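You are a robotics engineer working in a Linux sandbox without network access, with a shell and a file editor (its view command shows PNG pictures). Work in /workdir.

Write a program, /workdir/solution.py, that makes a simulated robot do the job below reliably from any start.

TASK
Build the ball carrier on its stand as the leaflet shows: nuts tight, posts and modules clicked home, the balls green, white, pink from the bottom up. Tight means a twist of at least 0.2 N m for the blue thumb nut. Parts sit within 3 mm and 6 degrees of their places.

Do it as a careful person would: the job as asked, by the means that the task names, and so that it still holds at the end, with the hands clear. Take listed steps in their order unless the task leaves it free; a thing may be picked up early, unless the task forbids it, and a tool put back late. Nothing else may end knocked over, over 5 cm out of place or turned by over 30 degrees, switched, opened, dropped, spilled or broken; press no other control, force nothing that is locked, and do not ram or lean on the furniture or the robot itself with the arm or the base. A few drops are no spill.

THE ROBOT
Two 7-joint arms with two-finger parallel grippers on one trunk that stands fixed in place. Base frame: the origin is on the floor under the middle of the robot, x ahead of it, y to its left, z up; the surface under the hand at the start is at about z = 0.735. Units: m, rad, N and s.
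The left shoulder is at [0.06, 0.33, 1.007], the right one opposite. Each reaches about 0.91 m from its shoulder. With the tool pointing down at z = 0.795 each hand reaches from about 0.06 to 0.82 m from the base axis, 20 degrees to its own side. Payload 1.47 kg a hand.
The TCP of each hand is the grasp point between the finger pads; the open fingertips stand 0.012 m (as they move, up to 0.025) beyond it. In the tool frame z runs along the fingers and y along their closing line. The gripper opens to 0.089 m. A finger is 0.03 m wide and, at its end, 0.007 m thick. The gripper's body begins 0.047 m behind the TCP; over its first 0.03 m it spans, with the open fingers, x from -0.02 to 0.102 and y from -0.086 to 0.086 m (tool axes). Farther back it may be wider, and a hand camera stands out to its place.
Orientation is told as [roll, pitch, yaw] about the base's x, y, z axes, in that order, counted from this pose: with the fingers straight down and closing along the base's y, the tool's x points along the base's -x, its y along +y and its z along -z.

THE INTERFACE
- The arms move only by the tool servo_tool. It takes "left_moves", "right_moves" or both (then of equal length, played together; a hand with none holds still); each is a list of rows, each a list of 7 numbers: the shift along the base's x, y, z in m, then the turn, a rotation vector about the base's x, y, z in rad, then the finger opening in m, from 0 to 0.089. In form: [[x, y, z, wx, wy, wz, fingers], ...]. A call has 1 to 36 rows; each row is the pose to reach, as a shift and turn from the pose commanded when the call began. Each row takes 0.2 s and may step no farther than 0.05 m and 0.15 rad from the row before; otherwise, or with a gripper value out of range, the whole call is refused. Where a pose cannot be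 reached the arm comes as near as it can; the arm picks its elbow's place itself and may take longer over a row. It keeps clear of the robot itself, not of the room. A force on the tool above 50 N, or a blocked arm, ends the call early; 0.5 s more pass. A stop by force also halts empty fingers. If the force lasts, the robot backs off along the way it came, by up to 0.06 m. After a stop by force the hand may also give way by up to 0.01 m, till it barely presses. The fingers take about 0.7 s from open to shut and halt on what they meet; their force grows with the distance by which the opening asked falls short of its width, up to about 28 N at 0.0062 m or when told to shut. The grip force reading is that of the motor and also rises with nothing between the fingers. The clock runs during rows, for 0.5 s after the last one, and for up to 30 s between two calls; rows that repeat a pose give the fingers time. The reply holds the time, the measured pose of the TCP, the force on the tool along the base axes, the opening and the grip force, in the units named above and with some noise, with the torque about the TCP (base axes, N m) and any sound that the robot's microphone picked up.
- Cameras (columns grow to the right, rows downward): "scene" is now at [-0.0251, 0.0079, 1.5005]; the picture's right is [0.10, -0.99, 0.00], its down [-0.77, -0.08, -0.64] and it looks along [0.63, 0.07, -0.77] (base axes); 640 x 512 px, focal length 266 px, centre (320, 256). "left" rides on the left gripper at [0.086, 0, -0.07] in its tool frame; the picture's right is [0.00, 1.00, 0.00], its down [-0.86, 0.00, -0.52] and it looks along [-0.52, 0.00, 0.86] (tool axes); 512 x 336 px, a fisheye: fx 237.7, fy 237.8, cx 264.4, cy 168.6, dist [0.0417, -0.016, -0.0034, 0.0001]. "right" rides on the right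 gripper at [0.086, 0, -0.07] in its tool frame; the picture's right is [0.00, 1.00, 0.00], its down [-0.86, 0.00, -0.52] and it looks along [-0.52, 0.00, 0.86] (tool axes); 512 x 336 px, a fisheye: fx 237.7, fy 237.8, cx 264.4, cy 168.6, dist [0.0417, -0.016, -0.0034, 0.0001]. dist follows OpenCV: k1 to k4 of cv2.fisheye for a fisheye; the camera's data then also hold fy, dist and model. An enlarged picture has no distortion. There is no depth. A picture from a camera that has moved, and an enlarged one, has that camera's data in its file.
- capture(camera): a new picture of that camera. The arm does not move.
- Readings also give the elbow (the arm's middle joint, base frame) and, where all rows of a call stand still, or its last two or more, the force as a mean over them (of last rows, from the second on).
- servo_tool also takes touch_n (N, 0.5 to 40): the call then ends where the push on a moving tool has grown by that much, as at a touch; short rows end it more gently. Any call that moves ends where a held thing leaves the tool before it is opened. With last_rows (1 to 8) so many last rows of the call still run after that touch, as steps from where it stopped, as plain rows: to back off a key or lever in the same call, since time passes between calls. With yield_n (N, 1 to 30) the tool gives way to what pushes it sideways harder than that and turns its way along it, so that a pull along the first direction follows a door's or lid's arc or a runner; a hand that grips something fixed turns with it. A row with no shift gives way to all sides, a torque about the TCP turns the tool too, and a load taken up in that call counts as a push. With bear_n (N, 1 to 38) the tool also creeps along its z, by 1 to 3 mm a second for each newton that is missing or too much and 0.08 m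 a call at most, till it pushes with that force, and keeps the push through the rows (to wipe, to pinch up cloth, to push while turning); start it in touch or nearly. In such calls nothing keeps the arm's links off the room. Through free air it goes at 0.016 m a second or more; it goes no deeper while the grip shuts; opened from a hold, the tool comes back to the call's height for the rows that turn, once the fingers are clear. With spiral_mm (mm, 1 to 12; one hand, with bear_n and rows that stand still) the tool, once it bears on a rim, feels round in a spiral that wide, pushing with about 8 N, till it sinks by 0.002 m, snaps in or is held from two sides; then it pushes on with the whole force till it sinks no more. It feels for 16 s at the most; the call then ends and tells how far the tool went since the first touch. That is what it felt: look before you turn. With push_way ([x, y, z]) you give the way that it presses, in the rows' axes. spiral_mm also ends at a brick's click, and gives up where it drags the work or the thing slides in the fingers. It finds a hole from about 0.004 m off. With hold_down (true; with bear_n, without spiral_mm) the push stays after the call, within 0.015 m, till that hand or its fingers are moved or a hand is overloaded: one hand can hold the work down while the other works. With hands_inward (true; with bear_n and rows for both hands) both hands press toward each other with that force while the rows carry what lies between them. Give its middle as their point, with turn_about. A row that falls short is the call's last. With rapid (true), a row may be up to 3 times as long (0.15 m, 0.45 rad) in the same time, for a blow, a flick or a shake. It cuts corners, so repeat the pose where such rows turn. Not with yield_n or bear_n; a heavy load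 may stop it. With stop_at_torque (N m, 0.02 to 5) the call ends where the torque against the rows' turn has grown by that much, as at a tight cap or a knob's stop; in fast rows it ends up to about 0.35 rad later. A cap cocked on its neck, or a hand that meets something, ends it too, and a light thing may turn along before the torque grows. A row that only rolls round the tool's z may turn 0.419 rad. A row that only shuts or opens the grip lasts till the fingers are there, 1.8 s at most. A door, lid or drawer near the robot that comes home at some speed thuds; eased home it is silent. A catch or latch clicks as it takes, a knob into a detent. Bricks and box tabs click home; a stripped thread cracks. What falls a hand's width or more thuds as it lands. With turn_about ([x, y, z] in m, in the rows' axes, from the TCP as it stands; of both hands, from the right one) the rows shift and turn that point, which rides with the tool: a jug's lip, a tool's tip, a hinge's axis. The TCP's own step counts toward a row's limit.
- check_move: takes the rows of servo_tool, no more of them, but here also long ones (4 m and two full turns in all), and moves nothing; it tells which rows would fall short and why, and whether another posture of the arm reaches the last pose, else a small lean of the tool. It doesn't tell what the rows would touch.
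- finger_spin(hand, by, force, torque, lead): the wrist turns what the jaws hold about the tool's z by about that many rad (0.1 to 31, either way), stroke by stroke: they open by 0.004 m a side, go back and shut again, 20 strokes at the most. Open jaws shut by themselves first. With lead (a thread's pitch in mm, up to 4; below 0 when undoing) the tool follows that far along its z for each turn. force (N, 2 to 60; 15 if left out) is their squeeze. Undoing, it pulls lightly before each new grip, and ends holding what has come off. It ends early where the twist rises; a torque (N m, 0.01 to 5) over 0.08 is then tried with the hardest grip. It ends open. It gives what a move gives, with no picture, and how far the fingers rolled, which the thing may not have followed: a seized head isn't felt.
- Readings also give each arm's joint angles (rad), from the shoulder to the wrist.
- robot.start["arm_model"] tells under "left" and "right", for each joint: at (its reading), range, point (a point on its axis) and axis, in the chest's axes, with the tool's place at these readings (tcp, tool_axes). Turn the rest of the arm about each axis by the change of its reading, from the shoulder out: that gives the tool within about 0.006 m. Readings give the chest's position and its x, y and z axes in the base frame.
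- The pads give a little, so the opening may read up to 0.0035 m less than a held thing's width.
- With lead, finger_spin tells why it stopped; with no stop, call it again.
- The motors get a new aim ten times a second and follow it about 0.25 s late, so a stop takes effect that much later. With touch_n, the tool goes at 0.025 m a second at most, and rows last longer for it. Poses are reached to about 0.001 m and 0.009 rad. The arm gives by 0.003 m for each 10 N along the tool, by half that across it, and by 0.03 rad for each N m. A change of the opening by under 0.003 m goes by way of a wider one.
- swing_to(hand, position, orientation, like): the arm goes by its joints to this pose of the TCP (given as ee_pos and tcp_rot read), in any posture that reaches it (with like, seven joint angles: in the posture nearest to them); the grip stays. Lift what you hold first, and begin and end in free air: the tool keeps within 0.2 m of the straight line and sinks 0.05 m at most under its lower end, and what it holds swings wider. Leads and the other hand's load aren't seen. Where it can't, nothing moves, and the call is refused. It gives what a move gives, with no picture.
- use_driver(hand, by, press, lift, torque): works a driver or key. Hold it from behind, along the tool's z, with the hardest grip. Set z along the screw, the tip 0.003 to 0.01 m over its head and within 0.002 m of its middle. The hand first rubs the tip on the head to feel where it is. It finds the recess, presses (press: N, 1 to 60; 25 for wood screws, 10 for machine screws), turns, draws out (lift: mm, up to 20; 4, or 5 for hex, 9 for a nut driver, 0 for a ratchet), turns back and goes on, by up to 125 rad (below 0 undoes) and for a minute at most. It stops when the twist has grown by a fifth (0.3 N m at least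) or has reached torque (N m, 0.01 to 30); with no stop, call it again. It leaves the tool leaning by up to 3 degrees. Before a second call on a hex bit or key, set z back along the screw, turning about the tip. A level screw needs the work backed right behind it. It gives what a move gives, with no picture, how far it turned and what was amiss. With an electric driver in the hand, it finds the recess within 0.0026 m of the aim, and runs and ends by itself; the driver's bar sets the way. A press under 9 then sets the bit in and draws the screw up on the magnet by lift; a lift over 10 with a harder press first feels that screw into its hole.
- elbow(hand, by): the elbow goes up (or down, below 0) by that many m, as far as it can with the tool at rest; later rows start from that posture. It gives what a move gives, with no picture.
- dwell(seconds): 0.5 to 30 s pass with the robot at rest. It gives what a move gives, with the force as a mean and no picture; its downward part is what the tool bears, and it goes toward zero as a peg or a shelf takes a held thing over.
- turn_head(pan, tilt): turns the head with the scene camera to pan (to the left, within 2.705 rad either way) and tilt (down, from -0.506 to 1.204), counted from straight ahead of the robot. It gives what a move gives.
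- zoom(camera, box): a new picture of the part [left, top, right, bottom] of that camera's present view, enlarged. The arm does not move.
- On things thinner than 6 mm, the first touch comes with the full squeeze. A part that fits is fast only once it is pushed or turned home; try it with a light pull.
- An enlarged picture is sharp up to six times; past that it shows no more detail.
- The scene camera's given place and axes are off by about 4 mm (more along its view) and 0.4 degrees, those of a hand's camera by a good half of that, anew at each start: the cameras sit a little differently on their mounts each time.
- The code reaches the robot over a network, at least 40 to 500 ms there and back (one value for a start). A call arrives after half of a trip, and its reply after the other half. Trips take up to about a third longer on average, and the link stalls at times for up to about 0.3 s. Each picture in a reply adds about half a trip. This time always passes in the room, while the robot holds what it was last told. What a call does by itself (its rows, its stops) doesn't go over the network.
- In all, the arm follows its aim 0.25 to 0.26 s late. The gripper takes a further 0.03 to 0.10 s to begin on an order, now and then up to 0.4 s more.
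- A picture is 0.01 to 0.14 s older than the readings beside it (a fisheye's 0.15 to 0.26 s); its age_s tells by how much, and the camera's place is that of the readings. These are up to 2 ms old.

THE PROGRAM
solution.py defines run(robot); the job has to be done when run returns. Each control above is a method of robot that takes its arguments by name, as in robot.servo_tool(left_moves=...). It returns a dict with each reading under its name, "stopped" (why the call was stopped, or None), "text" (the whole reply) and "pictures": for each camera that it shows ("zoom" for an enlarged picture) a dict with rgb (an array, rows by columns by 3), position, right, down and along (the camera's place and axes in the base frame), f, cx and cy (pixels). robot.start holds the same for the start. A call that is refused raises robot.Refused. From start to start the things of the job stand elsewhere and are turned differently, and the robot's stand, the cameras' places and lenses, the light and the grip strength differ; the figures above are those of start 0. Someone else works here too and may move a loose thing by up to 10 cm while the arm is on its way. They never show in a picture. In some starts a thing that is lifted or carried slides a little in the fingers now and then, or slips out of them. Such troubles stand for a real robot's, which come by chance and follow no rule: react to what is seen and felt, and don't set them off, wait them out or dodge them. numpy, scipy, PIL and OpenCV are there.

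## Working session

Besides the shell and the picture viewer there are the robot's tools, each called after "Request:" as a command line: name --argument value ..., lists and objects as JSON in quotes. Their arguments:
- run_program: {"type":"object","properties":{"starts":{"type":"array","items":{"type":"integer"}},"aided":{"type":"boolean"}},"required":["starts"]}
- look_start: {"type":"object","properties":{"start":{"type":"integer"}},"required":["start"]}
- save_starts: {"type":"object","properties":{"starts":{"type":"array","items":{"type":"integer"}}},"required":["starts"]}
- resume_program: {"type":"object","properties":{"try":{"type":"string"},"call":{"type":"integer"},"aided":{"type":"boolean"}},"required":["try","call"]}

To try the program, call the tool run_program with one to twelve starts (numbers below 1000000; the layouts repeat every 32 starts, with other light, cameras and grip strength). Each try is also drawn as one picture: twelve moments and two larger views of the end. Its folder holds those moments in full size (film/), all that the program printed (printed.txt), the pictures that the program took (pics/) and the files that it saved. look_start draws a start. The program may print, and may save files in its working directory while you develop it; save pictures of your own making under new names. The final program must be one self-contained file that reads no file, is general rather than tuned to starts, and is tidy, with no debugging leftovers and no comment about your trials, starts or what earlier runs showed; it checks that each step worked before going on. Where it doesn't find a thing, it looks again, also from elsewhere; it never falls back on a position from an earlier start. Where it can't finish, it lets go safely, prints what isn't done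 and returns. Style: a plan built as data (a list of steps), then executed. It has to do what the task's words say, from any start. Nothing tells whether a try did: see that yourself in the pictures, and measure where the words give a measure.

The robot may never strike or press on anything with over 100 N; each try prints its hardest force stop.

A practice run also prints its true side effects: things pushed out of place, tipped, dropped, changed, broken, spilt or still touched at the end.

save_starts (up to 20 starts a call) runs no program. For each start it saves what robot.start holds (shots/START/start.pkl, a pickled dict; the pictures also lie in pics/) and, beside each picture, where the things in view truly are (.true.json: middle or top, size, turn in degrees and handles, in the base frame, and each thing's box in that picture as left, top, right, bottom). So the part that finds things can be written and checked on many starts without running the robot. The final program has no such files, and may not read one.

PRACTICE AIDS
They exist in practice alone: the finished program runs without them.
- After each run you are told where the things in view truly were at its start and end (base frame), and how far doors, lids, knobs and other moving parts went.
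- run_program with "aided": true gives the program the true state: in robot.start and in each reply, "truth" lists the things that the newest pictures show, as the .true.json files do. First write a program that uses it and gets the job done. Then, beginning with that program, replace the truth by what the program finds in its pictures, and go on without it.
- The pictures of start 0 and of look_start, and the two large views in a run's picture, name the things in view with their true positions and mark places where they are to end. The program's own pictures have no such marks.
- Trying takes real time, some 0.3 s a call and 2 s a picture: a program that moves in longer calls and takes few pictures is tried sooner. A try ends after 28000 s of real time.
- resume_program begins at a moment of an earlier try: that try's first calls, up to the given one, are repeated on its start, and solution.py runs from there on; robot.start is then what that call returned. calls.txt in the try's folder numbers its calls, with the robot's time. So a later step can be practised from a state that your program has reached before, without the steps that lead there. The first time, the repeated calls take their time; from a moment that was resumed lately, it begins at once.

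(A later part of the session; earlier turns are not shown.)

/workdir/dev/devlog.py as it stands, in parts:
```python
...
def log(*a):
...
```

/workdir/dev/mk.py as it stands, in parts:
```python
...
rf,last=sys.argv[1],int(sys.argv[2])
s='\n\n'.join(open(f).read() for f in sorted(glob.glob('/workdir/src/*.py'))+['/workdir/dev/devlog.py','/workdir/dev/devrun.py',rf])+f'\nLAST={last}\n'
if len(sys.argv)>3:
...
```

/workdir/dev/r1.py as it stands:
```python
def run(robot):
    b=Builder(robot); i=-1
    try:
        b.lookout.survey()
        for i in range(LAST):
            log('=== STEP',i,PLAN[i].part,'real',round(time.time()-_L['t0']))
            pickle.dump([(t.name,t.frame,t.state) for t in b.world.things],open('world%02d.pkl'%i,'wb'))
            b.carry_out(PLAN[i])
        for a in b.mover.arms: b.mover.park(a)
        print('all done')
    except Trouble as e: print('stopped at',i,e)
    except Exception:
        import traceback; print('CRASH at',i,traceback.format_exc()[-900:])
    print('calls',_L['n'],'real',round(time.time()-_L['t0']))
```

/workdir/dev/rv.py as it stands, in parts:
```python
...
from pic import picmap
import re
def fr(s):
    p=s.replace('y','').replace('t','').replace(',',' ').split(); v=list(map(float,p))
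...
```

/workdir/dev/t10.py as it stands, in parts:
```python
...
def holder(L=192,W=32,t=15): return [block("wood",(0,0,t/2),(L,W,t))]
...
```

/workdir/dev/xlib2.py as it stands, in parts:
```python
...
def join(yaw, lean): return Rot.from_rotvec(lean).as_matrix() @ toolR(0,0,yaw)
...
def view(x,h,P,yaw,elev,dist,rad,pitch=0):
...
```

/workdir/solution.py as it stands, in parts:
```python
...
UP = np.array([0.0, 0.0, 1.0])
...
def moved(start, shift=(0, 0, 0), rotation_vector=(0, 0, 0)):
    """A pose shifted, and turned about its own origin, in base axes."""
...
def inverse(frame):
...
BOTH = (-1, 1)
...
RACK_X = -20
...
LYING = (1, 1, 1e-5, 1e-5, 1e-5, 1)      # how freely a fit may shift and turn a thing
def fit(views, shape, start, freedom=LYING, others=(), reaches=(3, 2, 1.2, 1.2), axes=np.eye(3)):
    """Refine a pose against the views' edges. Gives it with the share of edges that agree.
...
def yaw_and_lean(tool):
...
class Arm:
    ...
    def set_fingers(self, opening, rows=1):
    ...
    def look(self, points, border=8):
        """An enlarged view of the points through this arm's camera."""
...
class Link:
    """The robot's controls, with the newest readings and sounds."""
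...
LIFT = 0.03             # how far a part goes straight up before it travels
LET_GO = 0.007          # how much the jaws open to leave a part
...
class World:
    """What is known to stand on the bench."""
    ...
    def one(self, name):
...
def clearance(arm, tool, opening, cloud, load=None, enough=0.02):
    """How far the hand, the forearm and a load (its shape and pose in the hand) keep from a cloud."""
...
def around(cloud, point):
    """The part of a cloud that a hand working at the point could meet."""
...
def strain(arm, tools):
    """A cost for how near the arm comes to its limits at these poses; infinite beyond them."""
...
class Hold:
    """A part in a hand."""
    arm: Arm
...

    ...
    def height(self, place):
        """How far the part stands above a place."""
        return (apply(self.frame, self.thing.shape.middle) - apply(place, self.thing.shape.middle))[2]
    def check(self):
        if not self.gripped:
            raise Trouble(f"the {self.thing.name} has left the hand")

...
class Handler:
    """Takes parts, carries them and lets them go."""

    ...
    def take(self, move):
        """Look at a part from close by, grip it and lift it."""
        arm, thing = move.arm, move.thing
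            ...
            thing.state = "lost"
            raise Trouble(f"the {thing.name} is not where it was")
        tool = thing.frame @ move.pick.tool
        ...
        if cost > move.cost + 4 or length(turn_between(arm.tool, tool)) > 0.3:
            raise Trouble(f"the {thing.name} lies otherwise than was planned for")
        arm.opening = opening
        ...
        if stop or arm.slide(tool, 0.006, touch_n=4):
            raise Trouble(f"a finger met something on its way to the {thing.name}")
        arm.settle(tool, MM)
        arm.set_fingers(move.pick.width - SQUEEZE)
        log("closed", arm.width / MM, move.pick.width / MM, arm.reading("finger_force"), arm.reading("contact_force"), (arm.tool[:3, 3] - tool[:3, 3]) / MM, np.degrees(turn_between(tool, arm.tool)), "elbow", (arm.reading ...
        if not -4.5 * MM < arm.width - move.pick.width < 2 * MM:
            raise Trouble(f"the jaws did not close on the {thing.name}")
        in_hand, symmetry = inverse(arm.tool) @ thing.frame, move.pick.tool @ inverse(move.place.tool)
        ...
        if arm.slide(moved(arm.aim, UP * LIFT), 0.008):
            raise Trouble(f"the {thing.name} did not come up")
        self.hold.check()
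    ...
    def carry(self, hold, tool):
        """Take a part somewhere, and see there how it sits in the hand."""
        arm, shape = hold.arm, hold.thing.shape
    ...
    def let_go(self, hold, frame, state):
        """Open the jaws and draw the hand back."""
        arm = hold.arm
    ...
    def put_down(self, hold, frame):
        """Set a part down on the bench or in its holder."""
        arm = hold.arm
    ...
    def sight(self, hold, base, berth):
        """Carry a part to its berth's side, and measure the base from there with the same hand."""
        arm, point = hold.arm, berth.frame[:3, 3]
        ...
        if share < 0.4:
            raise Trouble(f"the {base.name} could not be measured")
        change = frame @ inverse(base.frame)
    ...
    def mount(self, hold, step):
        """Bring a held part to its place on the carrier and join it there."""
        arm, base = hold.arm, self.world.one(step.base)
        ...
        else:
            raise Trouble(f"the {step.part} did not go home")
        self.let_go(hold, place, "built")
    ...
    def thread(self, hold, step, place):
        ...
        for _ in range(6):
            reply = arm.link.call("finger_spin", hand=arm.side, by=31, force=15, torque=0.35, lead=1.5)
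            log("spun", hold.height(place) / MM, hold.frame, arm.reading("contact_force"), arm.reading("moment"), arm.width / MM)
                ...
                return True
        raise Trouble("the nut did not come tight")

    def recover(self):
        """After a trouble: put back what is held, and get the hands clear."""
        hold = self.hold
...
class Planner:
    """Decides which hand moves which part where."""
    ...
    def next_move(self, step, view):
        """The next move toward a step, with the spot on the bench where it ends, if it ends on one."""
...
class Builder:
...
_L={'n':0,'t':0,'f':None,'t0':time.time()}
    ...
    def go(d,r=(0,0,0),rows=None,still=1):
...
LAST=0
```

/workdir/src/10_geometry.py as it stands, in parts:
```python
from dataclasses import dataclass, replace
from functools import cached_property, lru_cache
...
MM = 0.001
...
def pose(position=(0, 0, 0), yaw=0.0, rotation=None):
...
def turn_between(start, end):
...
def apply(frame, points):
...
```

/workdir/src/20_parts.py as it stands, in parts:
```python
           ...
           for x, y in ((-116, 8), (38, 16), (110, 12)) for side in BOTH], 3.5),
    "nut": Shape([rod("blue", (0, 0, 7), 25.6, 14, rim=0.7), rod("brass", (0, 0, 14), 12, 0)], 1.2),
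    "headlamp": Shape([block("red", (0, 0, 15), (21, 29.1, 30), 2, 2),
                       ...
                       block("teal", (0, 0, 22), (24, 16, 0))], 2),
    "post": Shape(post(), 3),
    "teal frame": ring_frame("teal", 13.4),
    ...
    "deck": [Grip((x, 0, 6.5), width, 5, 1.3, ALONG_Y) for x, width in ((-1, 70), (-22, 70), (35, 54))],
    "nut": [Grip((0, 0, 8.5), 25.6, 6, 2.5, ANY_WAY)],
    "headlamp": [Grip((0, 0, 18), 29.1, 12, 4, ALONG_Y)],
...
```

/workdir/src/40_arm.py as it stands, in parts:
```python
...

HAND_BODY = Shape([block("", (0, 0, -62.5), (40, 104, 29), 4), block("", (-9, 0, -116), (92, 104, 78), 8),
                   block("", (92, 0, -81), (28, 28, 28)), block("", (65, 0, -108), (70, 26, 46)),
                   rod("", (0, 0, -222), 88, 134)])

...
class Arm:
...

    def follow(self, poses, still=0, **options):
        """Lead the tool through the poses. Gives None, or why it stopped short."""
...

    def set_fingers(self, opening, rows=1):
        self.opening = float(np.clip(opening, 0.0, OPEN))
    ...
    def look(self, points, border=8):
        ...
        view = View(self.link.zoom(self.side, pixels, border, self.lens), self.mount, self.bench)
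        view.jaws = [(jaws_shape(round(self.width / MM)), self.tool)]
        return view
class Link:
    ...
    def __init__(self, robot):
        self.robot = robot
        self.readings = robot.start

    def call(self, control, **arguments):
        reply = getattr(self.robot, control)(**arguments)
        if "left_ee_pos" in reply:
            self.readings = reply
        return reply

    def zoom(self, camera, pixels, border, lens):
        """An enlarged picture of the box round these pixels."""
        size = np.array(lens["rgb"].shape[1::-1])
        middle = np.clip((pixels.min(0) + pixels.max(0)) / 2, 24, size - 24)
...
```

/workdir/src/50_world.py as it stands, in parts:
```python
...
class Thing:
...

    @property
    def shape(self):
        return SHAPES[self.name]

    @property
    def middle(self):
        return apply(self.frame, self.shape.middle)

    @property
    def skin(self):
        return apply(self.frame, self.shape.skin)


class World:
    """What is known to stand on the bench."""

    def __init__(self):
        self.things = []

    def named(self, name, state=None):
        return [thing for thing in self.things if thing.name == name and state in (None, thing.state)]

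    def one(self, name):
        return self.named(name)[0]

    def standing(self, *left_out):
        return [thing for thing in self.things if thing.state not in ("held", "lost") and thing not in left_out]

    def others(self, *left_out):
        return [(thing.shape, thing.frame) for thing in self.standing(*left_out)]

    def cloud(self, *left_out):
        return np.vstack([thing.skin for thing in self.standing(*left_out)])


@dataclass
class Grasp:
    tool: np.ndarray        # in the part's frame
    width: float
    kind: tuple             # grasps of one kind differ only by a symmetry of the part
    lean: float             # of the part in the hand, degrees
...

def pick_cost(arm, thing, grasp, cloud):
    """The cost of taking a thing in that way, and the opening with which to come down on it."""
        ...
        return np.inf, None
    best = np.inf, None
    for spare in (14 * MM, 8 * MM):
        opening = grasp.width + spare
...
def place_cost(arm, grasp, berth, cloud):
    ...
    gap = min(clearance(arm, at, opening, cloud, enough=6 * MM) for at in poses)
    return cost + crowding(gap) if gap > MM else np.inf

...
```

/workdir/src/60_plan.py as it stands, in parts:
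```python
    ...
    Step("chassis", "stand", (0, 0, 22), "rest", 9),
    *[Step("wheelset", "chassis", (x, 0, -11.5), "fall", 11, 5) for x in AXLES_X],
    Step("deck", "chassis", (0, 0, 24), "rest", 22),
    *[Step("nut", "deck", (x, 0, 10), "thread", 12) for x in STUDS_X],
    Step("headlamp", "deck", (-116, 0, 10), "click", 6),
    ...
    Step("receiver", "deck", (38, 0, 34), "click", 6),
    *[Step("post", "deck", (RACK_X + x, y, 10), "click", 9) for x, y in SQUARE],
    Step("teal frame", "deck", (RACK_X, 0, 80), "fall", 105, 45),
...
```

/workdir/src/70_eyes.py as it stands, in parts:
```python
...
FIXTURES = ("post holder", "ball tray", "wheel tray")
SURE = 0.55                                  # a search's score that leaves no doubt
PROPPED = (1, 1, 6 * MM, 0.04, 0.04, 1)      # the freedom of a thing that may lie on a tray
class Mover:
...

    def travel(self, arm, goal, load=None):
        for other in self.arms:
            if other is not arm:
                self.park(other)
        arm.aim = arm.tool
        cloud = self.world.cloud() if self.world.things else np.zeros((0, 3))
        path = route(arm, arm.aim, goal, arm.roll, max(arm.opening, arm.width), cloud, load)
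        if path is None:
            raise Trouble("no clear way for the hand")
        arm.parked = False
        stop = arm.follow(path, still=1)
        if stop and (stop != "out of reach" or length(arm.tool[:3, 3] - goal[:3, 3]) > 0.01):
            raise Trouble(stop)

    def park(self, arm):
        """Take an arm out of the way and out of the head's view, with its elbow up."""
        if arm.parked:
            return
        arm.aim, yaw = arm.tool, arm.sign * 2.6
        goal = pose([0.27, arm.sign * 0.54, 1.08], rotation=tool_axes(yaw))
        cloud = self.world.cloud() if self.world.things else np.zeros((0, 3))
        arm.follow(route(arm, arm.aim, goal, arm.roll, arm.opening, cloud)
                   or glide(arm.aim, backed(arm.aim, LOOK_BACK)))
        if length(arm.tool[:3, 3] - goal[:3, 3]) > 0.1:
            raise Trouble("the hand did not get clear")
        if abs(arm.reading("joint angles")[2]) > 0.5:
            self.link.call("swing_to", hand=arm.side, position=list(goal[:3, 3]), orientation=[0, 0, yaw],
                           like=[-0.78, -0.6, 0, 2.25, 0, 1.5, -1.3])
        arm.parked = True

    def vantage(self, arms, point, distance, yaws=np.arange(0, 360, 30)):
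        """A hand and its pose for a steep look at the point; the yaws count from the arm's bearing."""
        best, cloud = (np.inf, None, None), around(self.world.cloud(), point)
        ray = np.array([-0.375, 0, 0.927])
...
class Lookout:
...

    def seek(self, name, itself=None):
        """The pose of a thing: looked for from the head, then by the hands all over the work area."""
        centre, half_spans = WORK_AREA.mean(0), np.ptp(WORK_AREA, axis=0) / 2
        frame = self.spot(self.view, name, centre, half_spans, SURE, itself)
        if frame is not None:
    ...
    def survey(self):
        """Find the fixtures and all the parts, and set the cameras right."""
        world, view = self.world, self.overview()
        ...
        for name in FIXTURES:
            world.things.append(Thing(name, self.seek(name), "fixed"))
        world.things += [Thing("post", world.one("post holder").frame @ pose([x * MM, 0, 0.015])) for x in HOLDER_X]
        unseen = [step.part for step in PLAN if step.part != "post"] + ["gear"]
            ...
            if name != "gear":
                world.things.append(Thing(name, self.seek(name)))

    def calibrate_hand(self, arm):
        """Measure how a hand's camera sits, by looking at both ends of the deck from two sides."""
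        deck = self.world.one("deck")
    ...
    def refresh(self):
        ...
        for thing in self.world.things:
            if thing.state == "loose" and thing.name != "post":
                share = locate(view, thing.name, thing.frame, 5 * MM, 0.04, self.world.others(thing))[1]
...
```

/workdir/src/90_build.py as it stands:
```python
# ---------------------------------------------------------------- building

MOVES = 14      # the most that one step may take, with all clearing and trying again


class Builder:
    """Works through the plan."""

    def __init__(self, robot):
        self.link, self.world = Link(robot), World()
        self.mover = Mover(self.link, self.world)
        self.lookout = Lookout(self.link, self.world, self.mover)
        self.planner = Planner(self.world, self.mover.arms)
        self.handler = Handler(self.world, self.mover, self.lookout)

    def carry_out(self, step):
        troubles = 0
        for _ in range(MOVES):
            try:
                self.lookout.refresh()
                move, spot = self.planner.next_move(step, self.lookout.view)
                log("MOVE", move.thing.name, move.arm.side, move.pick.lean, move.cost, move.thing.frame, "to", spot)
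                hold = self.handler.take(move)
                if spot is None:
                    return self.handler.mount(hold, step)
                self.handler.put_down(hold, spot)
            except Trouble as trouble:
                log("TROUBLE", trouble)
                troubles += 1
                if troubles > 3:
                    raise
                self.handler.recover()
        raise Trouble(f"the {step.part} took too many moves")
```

```bash
cd /workdir && cp -r src /tmp/src_013 && python - <<'E'
import re
def edit(f,*pairs):
    s=open('/workdir/src/'+f).read()
    for a,b in pairs:
        assert s.count(a)==1,(f,a,s.count(a))
        s=s.replace(a,b)
    open('/workdir/src/'+f,'w').write(s)
def between(f,a,b,new):
    s=open('/workdir/src/'+f).read(); i=s.index(a); j=s.index(b,i) if b else len(s)
    open('/workdir/src/'+f,'w').write(s[:i]+new+s[j:])
open('/workdir/dev/ed.py','w').write('''def edit(f,*pairs):
    s=open('/workdir/src/'+f).read()
    for a,b in pairs:
        assert s.count(a)==1,(f,a,s.count(a))
        s=s.replace(a,b)
    open('/workdir/src/'+f,'w').write(s)
def between(f,a,b,new):
    s=open('/workdir/src/'+f).read(); i=s.index(a); j=s.index(b,i) if b else len(s)
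    open('/workdir/src/'+f,'w').write(s[:i]+new+s[j:])
''')
edit('20_parts.py',('''Shape([rod("blue", (0, 0, 7), 25.6, 14, rim=0.7), rod("brass", (0, 0, 14), 12, 0)], 1.2)''',
 '''Shape([rod("blue", (0, 0, 8.8), 26, 10, rim=0.3), rod("", (0, 0, 2), 15, 4),
                  rod("brass", (0, 0, 14), 12.1, 0)], 1.2)'''),
 ('Grip((0, 0, 8.5), 25.6, 6, 2.5, ANY_WAY)','Grip((0, 0, 9), 26, 6, 2.5, ANY_WAY)'),
 ('"post": Shape(post(), 3)','"post": Shape(post(), 2)'))
between('40_arm.py','    def follow(self','    def set_fingers','''    @property
    def twisted(self):
        """Whether the elbow has wandered far to the side."""
        return abs(self.reading("joint angles")[2]) > 1.0

    def follow(self, poses, still=0, **options):
        """Lead the tool through the poses. Gives None, or why it stopped short."""
        poses = list(poses) + [poses[-1]] * still
        while poses:
            rows, line = [], [self.aim]
            for target in poses[:36]:
                twist = turn_between(self.aim, target)
                if rows and length(twist) > 2.9:
                    break
                rows.append([*map(float, target[:3, 3] - self.aim[:3, 3]), *map(float, twist), self.opening])
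                line.append(target)
            reply = self.link.call("servo_tool", **{f"{self.side}_moves": rows}, **options)
            trouble = reply["stopped"] or ("out of reach" if "out of reach" in reply["text"] else None)
            self.aim = self.tool if trouble or "bear_n" in options else line[-1]
            if "lies on the row's line" in reply["text"]:
                self.aim = min((at for start, end in zip(line, line[1:]) for at in [start, *glide(start, end, 0.5 * MM)]),
                               key=lambda at: length(at[:3, 3] - self.aim[:3, 3]))
            if trouble:
                return trouble
            poses = poses[len(rows):]
        return None

    def slide(self, target, step=0.03, still=0, **options):
        return self.follow(glide(self.aim, target, step), still, **options)

    def swing(self, tool):
        """Go by the joints to a pose in free air, with the elbow up. Tells whether that worked."""
        posture = self.posture(tool)
        like = [-self.sign * self.bearing(posture.wrist), 0, 0, 1.7, 0, 1.4, self.sign * (posture.roll - np.pi)]
        angles = Rotation.from_matrix(tool[:3, :3] @ POINTING_DOWN).as_euler("xyz")
        try:
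            self.link.call("swing_to", hand=self.side, position=tool[:3, 3].tolist(),
                           orientation=angles.tolist(), like=[float(angle) for angle in like])
        except self.link.robot.Refused as refusal:
            log("refused", refusal)
            return False
        there = length(self.tool[:3, 3] - tool[:3, 3]) < 2.5 * MM and length(turn_between(self.tool, tool)) < 0.015
        self.aim = tool if there else self.tool
        return there

''')
edit('40_arm.py',('''        view.jaws = [(jaws_shape(round(self.width / MM)), self.tool)]''','''        view.jaws = [(jaws_shape(round(self.width / MM)), self.tool), (PALM, self.tool)]'''),
('''HAND_BODY = Shape([block("", (0, 0, -62.5), (40, 104, 29), 4), block("", (-9, 0, -116), (92, 104, 78), 8),
                   block("", (92, 0, -81), (28, 28, 28)), block("", (65, 0, -108), (70, 26, 46)),
                   rod("", (0, 0, -222), 88, 134)])''','''PALM = Shape([block("", (0, 0, -62.5), (40, 104, 29), 4)])
HAND_BODY = Shape(PALM.solids + [block("", (-9, 0, -116), (92, 104, 78), 8), rod("", (0, 0, -222), 88, 134),
                                 block("", (92, 0, -81), (28, 28, 28)), block("", (65, 0, -108), (70, 26, 46))])'''),
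('''        self.readings = robot.start

''','''        self.readings = robot.start
        self.sounds = []

'''),
('''            self.readings = reply
        return reply
''','''            self.readings = reply
        for line in reply["text"].splitlines():
            if line.startswith("heard:"):
                self.sounds += re.findall("snap|pop|thud|crack", line)
        return reply
'''))
edit('10_geometry.py',('from dataclasses import','import re\nfrom dataclasses import'))
edit('50_world.py',('''def pick_cost(arm''','''def blindness(tool, point, cloud):
    """A cost for what stands in the hand camera's line of sight to a point."""
    line = apply(tool, CAMERA[:3, 3]) - point
    tall = cloud[cloud[:, 2] > point[2] + 0.025] - point
    beside = tall - np.clip(tall @ line / (line @ line), 0, 1)[:, None] * line
    return 1 - length(beside).min(initial=0.012) / 0.012


def pick_cost(arm'''),
('''    best = np.inf, None
    for spare in''','''    cost += blindness(backed(tool, LOOK_BACK), thing.frame[:3, 3], cloud)
    best = np.inf, None
    for spare in'''),
('''    return cost + crowding(gap) if gap > MM else np.inf''','''    return cost + crowding(gap) + 2.5 * blindness(hover, berth.frame[:3, 3], cloud) if gap > MM else np.inf'''),
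('''        return np.vstack([thing.skin for thing in self.standing(*left_out)])''','''        return np.vstack([np.zeros((0, 3))] + [thing.skin for thing in self.standing(*left_out)])'''))
between('70_eyes.py','    def travel(self','    def vantage','''    def travel(self, arm, goal, load=None):
        for other in self.arms:
            if other is not arm:
                self.park(other)
        if load is None and (arm.parked or arm.twisted):
            self.swing(arm, raised(arm, goal, SWING_Z))
        arm.parked = False
        self.lead(arm, goal, load)

    def lead(self, arm, goal, load=None):
        path = route(arm, arm.aim, goal, arm.roll, max(arm.opening, arm.width), self.world.cloud(), load)
        if path is None:
            raise Trouble("no clear way for the hand")
        stop = arm.follow(path, still=1)
        if stop and (stop != "out of reach" or length(arm.tool[:3, 3] - goal[:3, 3]) > 0.01):
            raise Trouble(stop)

    def swing(self, arm, goal):
        """Take an empty hand up above all things, and there into a fresh posture."""
        if arm.aim[2, 3] < SWING_Z - 0.01:
            top = raised(arm, arm.aim, SWING_Z)
            arm.follow(route(arm, arm.aim, top, arm.roll, arm.width, self.world.cloud())
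                       or glide(arm.aim, backed(arm.aim, LOOK_BACK)) + glide(backed(arm.aim, LOOK_BACK), top))
        return arm.tool[2, 3] > SWING_Z - 0.02 and arm.swing(goal)

    def park(self, arm):
        """Take an arm out of the way and out of the head's view."""
        goal = pose([0.27, arm.sign * 0.54, SWING_Z], rotation=tool_axes(arm.sign * 2.6))
        if not arm.parked and not self.swing(arm, goal):
            self.lead(arm, goal)
        arm.parked = True

''')
edit('70_eyes.py',('''SURE = 0.55 ''','''SWING_Z = 1.1                                # the tool is above all things, even if it dips
SURE = 0.55 '''),
('def seek(self, name, itself=None):','def seek(self, name, itself=None, least=SURE):'),
('frame = self.spot(self.view, name, centre, half_spans, SURE, itself)','frame = self.spot(self.view, name, centre, half_spans, least, itself)'),
('Thing(name, self.seek(name), "fixed"))\n        world.things +=','Thing(name, self.seek(name, least=0.47), "fixed"))\n        world.things +='),
('if thing.state == "loose" and thing.name != "post":','if thing.state == "loose" and thing.name != "post" or thing.name == "gear":'))
E
grep -n "heard" runs/013_start11/log.txt | head -3; grep -rhn "heard" runs/0[01]*/printed.txt | head -3
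```

```text
99:238 t795    > servo_tool heard: snap / stopped in row 4 (left hand): TOUCH heard: snap
112:265 t850    > servo_tool heard: snap / stopped in row 5 (right hand): TOUCH heard: snap
125:289 t904    > servo_tool heard: snap / stopped in row 5 (left hand): TOUCH heard: snap
```

```bash
cd /workdir && cat > src/80_handling.py <<'E'
# ---------------------------------------------------------------- handling

SQUEEZE = 0.008                                          # how far short of a part's width the jaws aim
KEPT = (MM, 0.5 * MM, 0.1 * MM, 0.003, 0.003, 0.01)      # how far off a held part may be, tool axes
SLID = (3 * MM, 0.5 * MM, 3 * MM, 0.02, 0.1, 0.02)       # the same for one that has slid
SEATED = 3 * MM                                          # a part that stops no higher is down
THREAD_PITCH = 1.25                                      # mm
TIGHT = 0.35                                             # N m
# Where a part is offered, try after try: mm from its place along the tool's x and y.
PROBES = ((0, 0), (0, 0), (1.5, 0), (-1.5, 0), (0, 0), (0, 1.2), (0, -1.2), (2.8, 0), (-2.8, 0))


@dataclass
class Hold:
    """A part in a hand."""
    arm: Arm
    thing: Thing
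    pose: np.ndarray        # in the tool's frame
    width: float
    origin: np.ndarray      # where it was taken from

    @property
    def load(self):
        return self.thing.shape, self.pose

    @property
    def frame(self):
        return self.arm.tool @ self.pose

    @property
    def gripped(self):
        return abs(self.arm.width - self.width) < 3 * MM

    def tool_for(self, frame):
        return frame @ inverse(self.pose)

    def aim_for(self, point):
        """The aim that brings the part's foot to a point without turning the tool."""
        arm = self.arm
        return moved(arm.aim, point - arm.aim[:3, 3] - arm.tool[:3, :3] @ self.pose[:3, 3])

    def height(self, place):
        """How far the part stands above a place."""
        return (apply(self.frame, self.thing.shape.middle) - apply(place, self.thing.shape.middle))[2]

    def check(self):
        if not self.gripped:
            raise Trouble(f"the {self.thing.name} has left the hand")


def near(points, point, radius):
    return points[length(points[:, :2] - point[:2]) < radius]


def tilt_of(frame):
    return np.arccos(np.clip(frame[2, 2], -1, 1))


class Handler:
    """Takes parts, carries them and lets them go."""

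    def __init__(self, link, world, mover, lookout):
        self.link, self.world, self.mover, self.lookout = link, world, mover, lookout
        self.hold = None

    def take(self, move):
        """Look at a part from close by, grip it and lift it."""
        arm, thing = move.arm, move.thing
        arm.opening = move.opening
        self.mover.travel(arm, backed(thing.frame @ move.pick.tool, LOOK_BACK))
        if not self.lookout.inspect(arm, thing):
            thing.state = "lost"
            raise Trouble(f"the {thing.name} is not where it was")
        tool = thing.frame @ move.pick.tool
        cost, opening = pick_cost(arm, thing, move.pick, around(self.world.cloud(thing), thing.middle))
        if cost > move.cost + 4 or length(turn_between(arm.tool, tool)) > 0.3:
            raise Trouble(f"the {thing.name} lies otherwise than was planned for")
        arm.opening = opening
        start, before = backed(tool, LOOK_BACK), backed(tool, min(LOOK_BACK, move.pick.reach + 8 * MM))
        if (arm.follow(glide(arm.aim, start, 0.02) + glide(start, before, 0.015), still=1)
                or arm.slide(tool, 0.005, still=1, touch_n=4)):
            raise Trouble(f"a finger met something on its way to the {thing.name}")
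        arm.set_fingers(move.pick.width - SQUEEZE)
        log("closed", arm.width / MM, move.pick.width / MM, arm.reading("finger_force"), (arm.tool[:3, 3] - tool[:3, 3]) / MM, "elbow", (arm.reading("elbow") - arm.posture(arm.tool).elbow) / MM)
        if not -4.5 * MM < arm.width - move.pick.width < 2 * MM:
            raise Trouble(f"the jaws did not close on the {thing.name}")
        in_hand, symmetry = inverse(arm.tool) @ thing.frame, move.pick.tool @ inverse(move.place.tool)
        in_hand[1, 3] = inverse(move.pick.tool)[1, 3]
        self.hold = Hold(arm, thing, in_hand @ symmetry, arm.width, thing.frame @ symmetry)
        thing.state = "held"
        if arm.slide(moved(arm.aim, UP * LIFT), 0.008):
            raise Trouble(f"the {thing.name} did not come up")
        self.hold.check()
        return self.hold

    def carry(self, hold, tool):
        """Take a part somewhere, and see there how it sits in the hand."""
        arm, shape, others = hold.arm, hold.thing.shape, self.world.others()
        self.mover.travel(arm, tool, hold.load)
        hold.check()
        if hold.thing.name.endswith("ball"):
            return
        skin = apply(hold.frame, shape.skin)
        views = [arm.look(near(skin, arm.tool[:3, 3], 0.075), 16)]
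        if hold.thing.name == "post":
            views.append(arm.look(skin[shape.skin[:, 2] < 0.075], 8))
        kept, share = fit(views, shape, hold.frame, KEPT, others, (2, 1.2, 1.2), arm.tool[:3, :3])
        slid, slid_share = fit(views, shape, hold.frame, SLID, others, (6, 4, 3, 2, 1.2, 1.2), arm.tool[:3, :3])
        log("review", hold.frame, "kept", share, kept, "slid", slid_share, slid, arm.width / MM)
        if max(share, slid_share) > 0.25:
            hold.pose = inverse(arm.tool) @ (kept if share > 0.6 * slid_share else slid)

    def let_go(self, hold, frame, state):
        """Open the jaws and draw the hand back."""
        arm = hold.arm
        hold.thing.frame, hold.thing.state, self.hold = frame, state, None
        arm.set_fingers(max(arm.width, hold.width + MM + LET_GO))
        arm.slide(backed(arm.aim, LOOK_BACK), 0.012, still=1)

    def offer(self, hold, place, height, probe=(0, 0)):
        """Bring a part upright over a place, and down to that height. Gives the place as it is aimed at."""
        arm = hold.arm
        aimed = moved(place, arm.tool[:3, :2] @ np.multiply(probe, MM) * [1, 1, 0])
        level = max(height, hold.height(place))
        arm.slide(hold.tool_for(moved(aimed, UP * level)), 0.015, still=1)
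        arm.slide(hold.aim_for(aimed[:3, 3] + UP * height), 0.005, still=1, touch_n=3)
        log("above", hold.frame, aimed)
        return aimed

    def lower(self, hold, place, height, touch=3):
        """Go straight down till the part is at that height above a place, or touches. Gives its height."""
        arm = hold.arm
        arm.slide(moved(arm.aim, UP * (height - hold.height(place))), 2 * MM, touch_n=touch)
        log("lowered", hold.height(place) / MM, hold.frame, arm.reading("contact_force"), arm.reading("moment"))
        hold.check()
        return hold.height(place)

    def lift_off(self, hold, place, height):
        """Draw a part straight up to that height above a place."""
        hold.arm.slide(moved(hold.arm.aim, UP * max(0, height - hold.height(place))), 0.005)

    def put_down(self, hold, frame):
        """Set a part down on the bench or in its holder."""
        for probe in PROBES if hold.thing.name == "post" else PROBES[:1]:
            self.lift_off(hold, frame, 0.02)
            self.carry(hold, hold.tool_for(moved(frame, UP * LIFT)))
            self.offer(hold, frame, 13 * MM, probe)
            if self.lower(hold, frame, -4 * MM) < 2 * SEATED:
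                break
        self.let_go(hold, frame, "loose")

    def sight(self, hold, base, berth):
        """Carry a part to its berth's side, and measure the base from there with the same hand."""
        arm, point = hold.arm, berth.frame[:3, 3]
        tool = hold.tool_for(moved(berth.frame, UP * berth.hover))
        if hold.thing.shape.radius > 0.1:
            cloud = around(self.world.cloud(), point)
            tool = min((moved(tool, side * 0.075 * tool[:3, 1] + UP * rise) for side in BOTH for rise in (0, 0.03)),
                       key=lambda at: strain(arm, [at]) + crowding(clearance(arm, at, arm.width, cloud, hold.load) - 0.012))
        self.carry(hold, tool)
        view = arm.look(near(base.skin, point, 0.085), 12)
        others = self.world.others(base) + [(hold.thing.shape, hold.frame)]
        frame, share = fit([view], base.shape, base.frame, LYING, others, (4, 3, 2, 1.2, 1.2))
        log("sight", base.name, share, frame, base.frame)
        if share < 0.4:
            raise Trouble(f"the {base.name} could not be measured")
        change = frame @ inverse(base.frame)
        for thing in self.world.things:
            if thing is base or thing.state == base.state == "built":
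                thing.frame = change @ thing.frame

    def mount(self, hold, step):
        """Bring a held part to its place on the carrier and join it there."""
        arm, entry = hold.arm, step.entry * MM
        for probe in PROBES:
            self.sight(hold, self.world.one(step.base), step.berth(self.world))
            place = step.target(self.world)
            if step.joint == "thread" and tilt_of(hold.frame @ inverse(arm.tool) @ pose(rotation=POINTING_DOWN)) > 0.06:
                raise Trouble(f"the {step.part} sits askew in the hand")
            self.offer(hold, place, entry + 4 * MM, probe)
            if getattr(self, step.joint)(hold, step, place):
                break
            log("foot", step.part == "post" and bool(arm.look(apply(hold.frame, hold.thing.shape.skin[hold.thing.shape.skin[:, 2] < 0.03]), 8)), hold.frame, place)
            sagged = hold.height(place) - entry
            if 1.5 * MM < sagged < 8 * MM:
                hold.pose = inverse(arm.tool) @ moved(hold.frame, -UP * sagged)
            self.lift_off(hold, place, entry + 14 * MM)
        else:
            raise Trouble(f"the {step.part} did not go home")
        log("seated", step.part == "post" and bool(arm.look(apply(hold.frame, hold.thing.shape.skin[hold.thing.shape.skin[:, 2] < 0.03]), 8)), hold.frame, place)
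        self.let_go(hold, place, "built")
        view = arm.look(near(hold.thing.skin, place[:3, 3], 0.085), 22)
        frame, share = fit([view], hold.thing.shape, place, (3 * MM,) * 3 + (0.05,) * 3, self.world.others(hold.thing), (5, 3, 2, 1.2, 1.2))
        log("verify", share, frame, place)

    def rest(self, hold, step, place):
        """Lower a part till it lies on the one below; a long one may feel its way onto its pegs."""
        if self.lower(hold, place, -3 * MM) > SEATED and hold.thing.shape.radius > 0.1:
            hold.arm.follow([hold.arm.aim] * 6, bear_n=10, push_way=[0, 0, -1], spiral_mm=3)
            log("pressed", hold.height(place) / MM, hold.frame, hold.arm.reading("contact_force"))
            hold.check()
        return hold.height(place) < 1.5 * SEATED

    def fall(self, hold, step, place):
        """Lower a part as far as the hand can go with it."""
        height = self.lower(hold, place, step.release * MM)
        return height < step.release * MM + SEATED or step.part == "wheelset" and height < (step.entry - 1) * MM

    def click(self, hold, step, place):
        """Push a part down, each time harder, till it is heard to snap."""
        heard = len(self.link.sounds)
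        for force in (3, 7, 12):
            if self.lower(hold, place, -(2 + 0.6 * force) * MM, force) > (step.entry - 2) * MM:
                return False
            if self.link.sounds[heard:][-1:] == ["snap"] and hold.height(place) < 1.5 * SEATED:
                return True
        return False

    def thread(self, hold, step, place):
        """Set a nut on its stud and spin it down till it is tight."""
        arm = hold.arm
        if self.lower(hold, place, 0) > (step.entry - 1.5) * MM:
            return False
        for _ in range(8):
            reply = self.link.call("finger_spin", hand=arm.side, by=13, force=15, torque=TIGHT, lead=THREAD_PITCH)
            arm.aim, arm.opening = arm.tool, arm.width
            log("spun", hold.height(place) / MM, hold.frame, arm.reading("contact_force"), arm.width / MM)
            if "twist" in reply["text"] or arm.width < hold.width:
                break
            centre = [*place[:2, 3], arm.aim[2, 3] + max(0, -hold.height(place))]
            arm.slide(pose(centre, rotation=tool_axes(yaw_and_lean(arm.aim)[0])), still=1)
        if "twist" not in reply["text"] or hold.height(place) > 1.5 * SEATED:
            raise Trouble("the nut did not come tight")
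        return True

    def recover(self):
        """After a trouble: put back what is held, and get the hands clear."""
        hold = self.hold
        if hold and hold.gripped:
            self.lift_off(hold, hold.frame, LIFT)
            self.put_down(hold, hold.origin)
        elif hold:
            hold.thing.frame, hold.thing.state, self.hold = hold.frame, "lost", None
        for arm in self.mover.arms:
            if not arm.parked:
                arm.set_fingers(max(arm.opening, arm.width + LET_GO))
                arm.slide(raised(arm, backed(arm.aim, 0.04), 0), 0.012)
E
python - <<'E'
exec(open('/workdir/dev/ed.py').read())
edit('80_handling.py',('tilt_of(hold.frame @ inverse(arm.tool) @ pose(rotation=POINTING_DOWN)) > 0.06','tilt_of(POINTING_DOWN @ hold.pose[:3, :3]) > 0.06'))
edit('60_plan.py',('(RACK_X + x, y, 10), "click", 9)','(RACK_X + x, y, 10), "click", 9.5)'),('"thread", 12)','"thread", 11.6)'))
open('/workdir/src/90_build.py','w').write('''# ---------------------------------------------------------------- building

MOVES = 16      # the most that one step may take, with all clearing and trying again
TROUBLES = 6    # the most that may go wrong in one step


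class Builder:
    """Works through the plan."""

    def __init__(self, robot):
        self.link, self.world = Link(robot), World()
        self.mover = Mover(self.link, self.world)
        self.lookout = Lookout(self.link, self.world, self.mover)
        self.planner = Planner(self.world, self.mover.arms)
        self.handler = Handler(self.link, self.world, self.mover, self.lookout)

    def persist(self, attempt, *arguments):
        """Repeat an attempt till it tells that it is through; after a trouble, get clear first."""
        troubles, pending = 0, False
        for _ in range(MOVES):
            try:
                if pending:
                    self.handler.recover()
                    pending = False
                if attempt(*arguments):
                    return
            except (Trouble, self.link.robot.Refused) as trouble:
                log("TROUBLE", trouble)
                troubles, pending = troubles + 1, True
                if troubles >= TROUBLES:
                    raise Trouble(str(trouble))
        raise Trouble("it took too many moves")

    def advance(self, step):
        """Make the next move toward a step. Tells whether that was its last."""
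        self.lookout.refresh()
        move, spot = self.planner.next_move(step, self.lookout.view)
        log("MOVE", move.thing.name, move.arm.side, move.pick.lean, move.cost, move.thing.frame, "to", spot)
        hold = self.handler.take(move)
        if spot is None:
            self.handler.mount(hold, step)
        else:
            self.handler.put_down(hold, spot)
        return spot is None
''')
edit('70_eyes.py',('''                world.things.append(Thing(name, self.seek(name)))

''','''                world.things.append(Thing(name, self.seek(name)))
        return True

'''),('''set the cameras right."""''','''set the cameras right. Tells that it is through."""'''))
open('/workdir/dev/r1.py','w').write('''def run(robot):
    b=Builder(robot); i=-1
    try:
        b.persist(b.lookout.survey)
        for i in range(LAST):
            log('=== STEP',i,PLAN[i].part,'real',round(time.time()-_L['t0']))
            pickle.dump([(t.name,t.frame,t.state) for t in b.world.things],open('world%02d.pkl'%i,'wb'))
            try: b.persist(b.advance,PLAN[i])
            except Trouble as e:
                if i not in (1,2,4,5,6,7,9): raise
                print('skipped',i,e); b.handler.recover()
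                b.world.things[:]=[t for t in b.world.things if t.state!='lost']
        for a in b.mover.arms: b.mover.park(a)
        b.lookout.overview()
        print('all done')
    except Trouble as e: print('stopped at',i,e)
    except Exception:
        import traceback; print('CRASH at',i,traceback.format_exc()[-900:])
    print('calls',_L['n'],'real',round(time.time()-_L['t0']),'sounds',''.join(s[0] for s in b.link.sounds))
''')
E
python dev/mk.py dev/r1.py 20 && python -m pyflakes solution.py 2>/dev/null | head; grep -n "settle\|\.press(" src/*.py; python dev/t8.py 5,11
```

```text
5 <deck l0/0.3 to 376,-176> <pink ball l0/0.0 to 276,-116> wheels:l0/3.8 wheels:l0/3.7 10s
11 <battery l0/0.0 to 407,-117> <receiver r0/0.4 to 387,-297> wheels:l0/3.8 wheels:l0/3.2 deck:r0/1.6 post:r10/2.4 green :r0/1.6 white :r0/1.6 pink b:r0/1.6 9s
```

```bash
cd /workdir && sed -i 's/tall = cloud\[cloud\[:, 2\] > point\[2\] + 0.025\] - point/tall = cloud[cloud[:, 2] > point[2] + 0.04] - point/' src/50_world.py && python dev/mk.py dev/r1.py 20 && python dev/t8.py 5
```

```text
5 <deck l0/0.3 to 376,-176> <pink ball l0/0.0 to 276,-116> 10s
```

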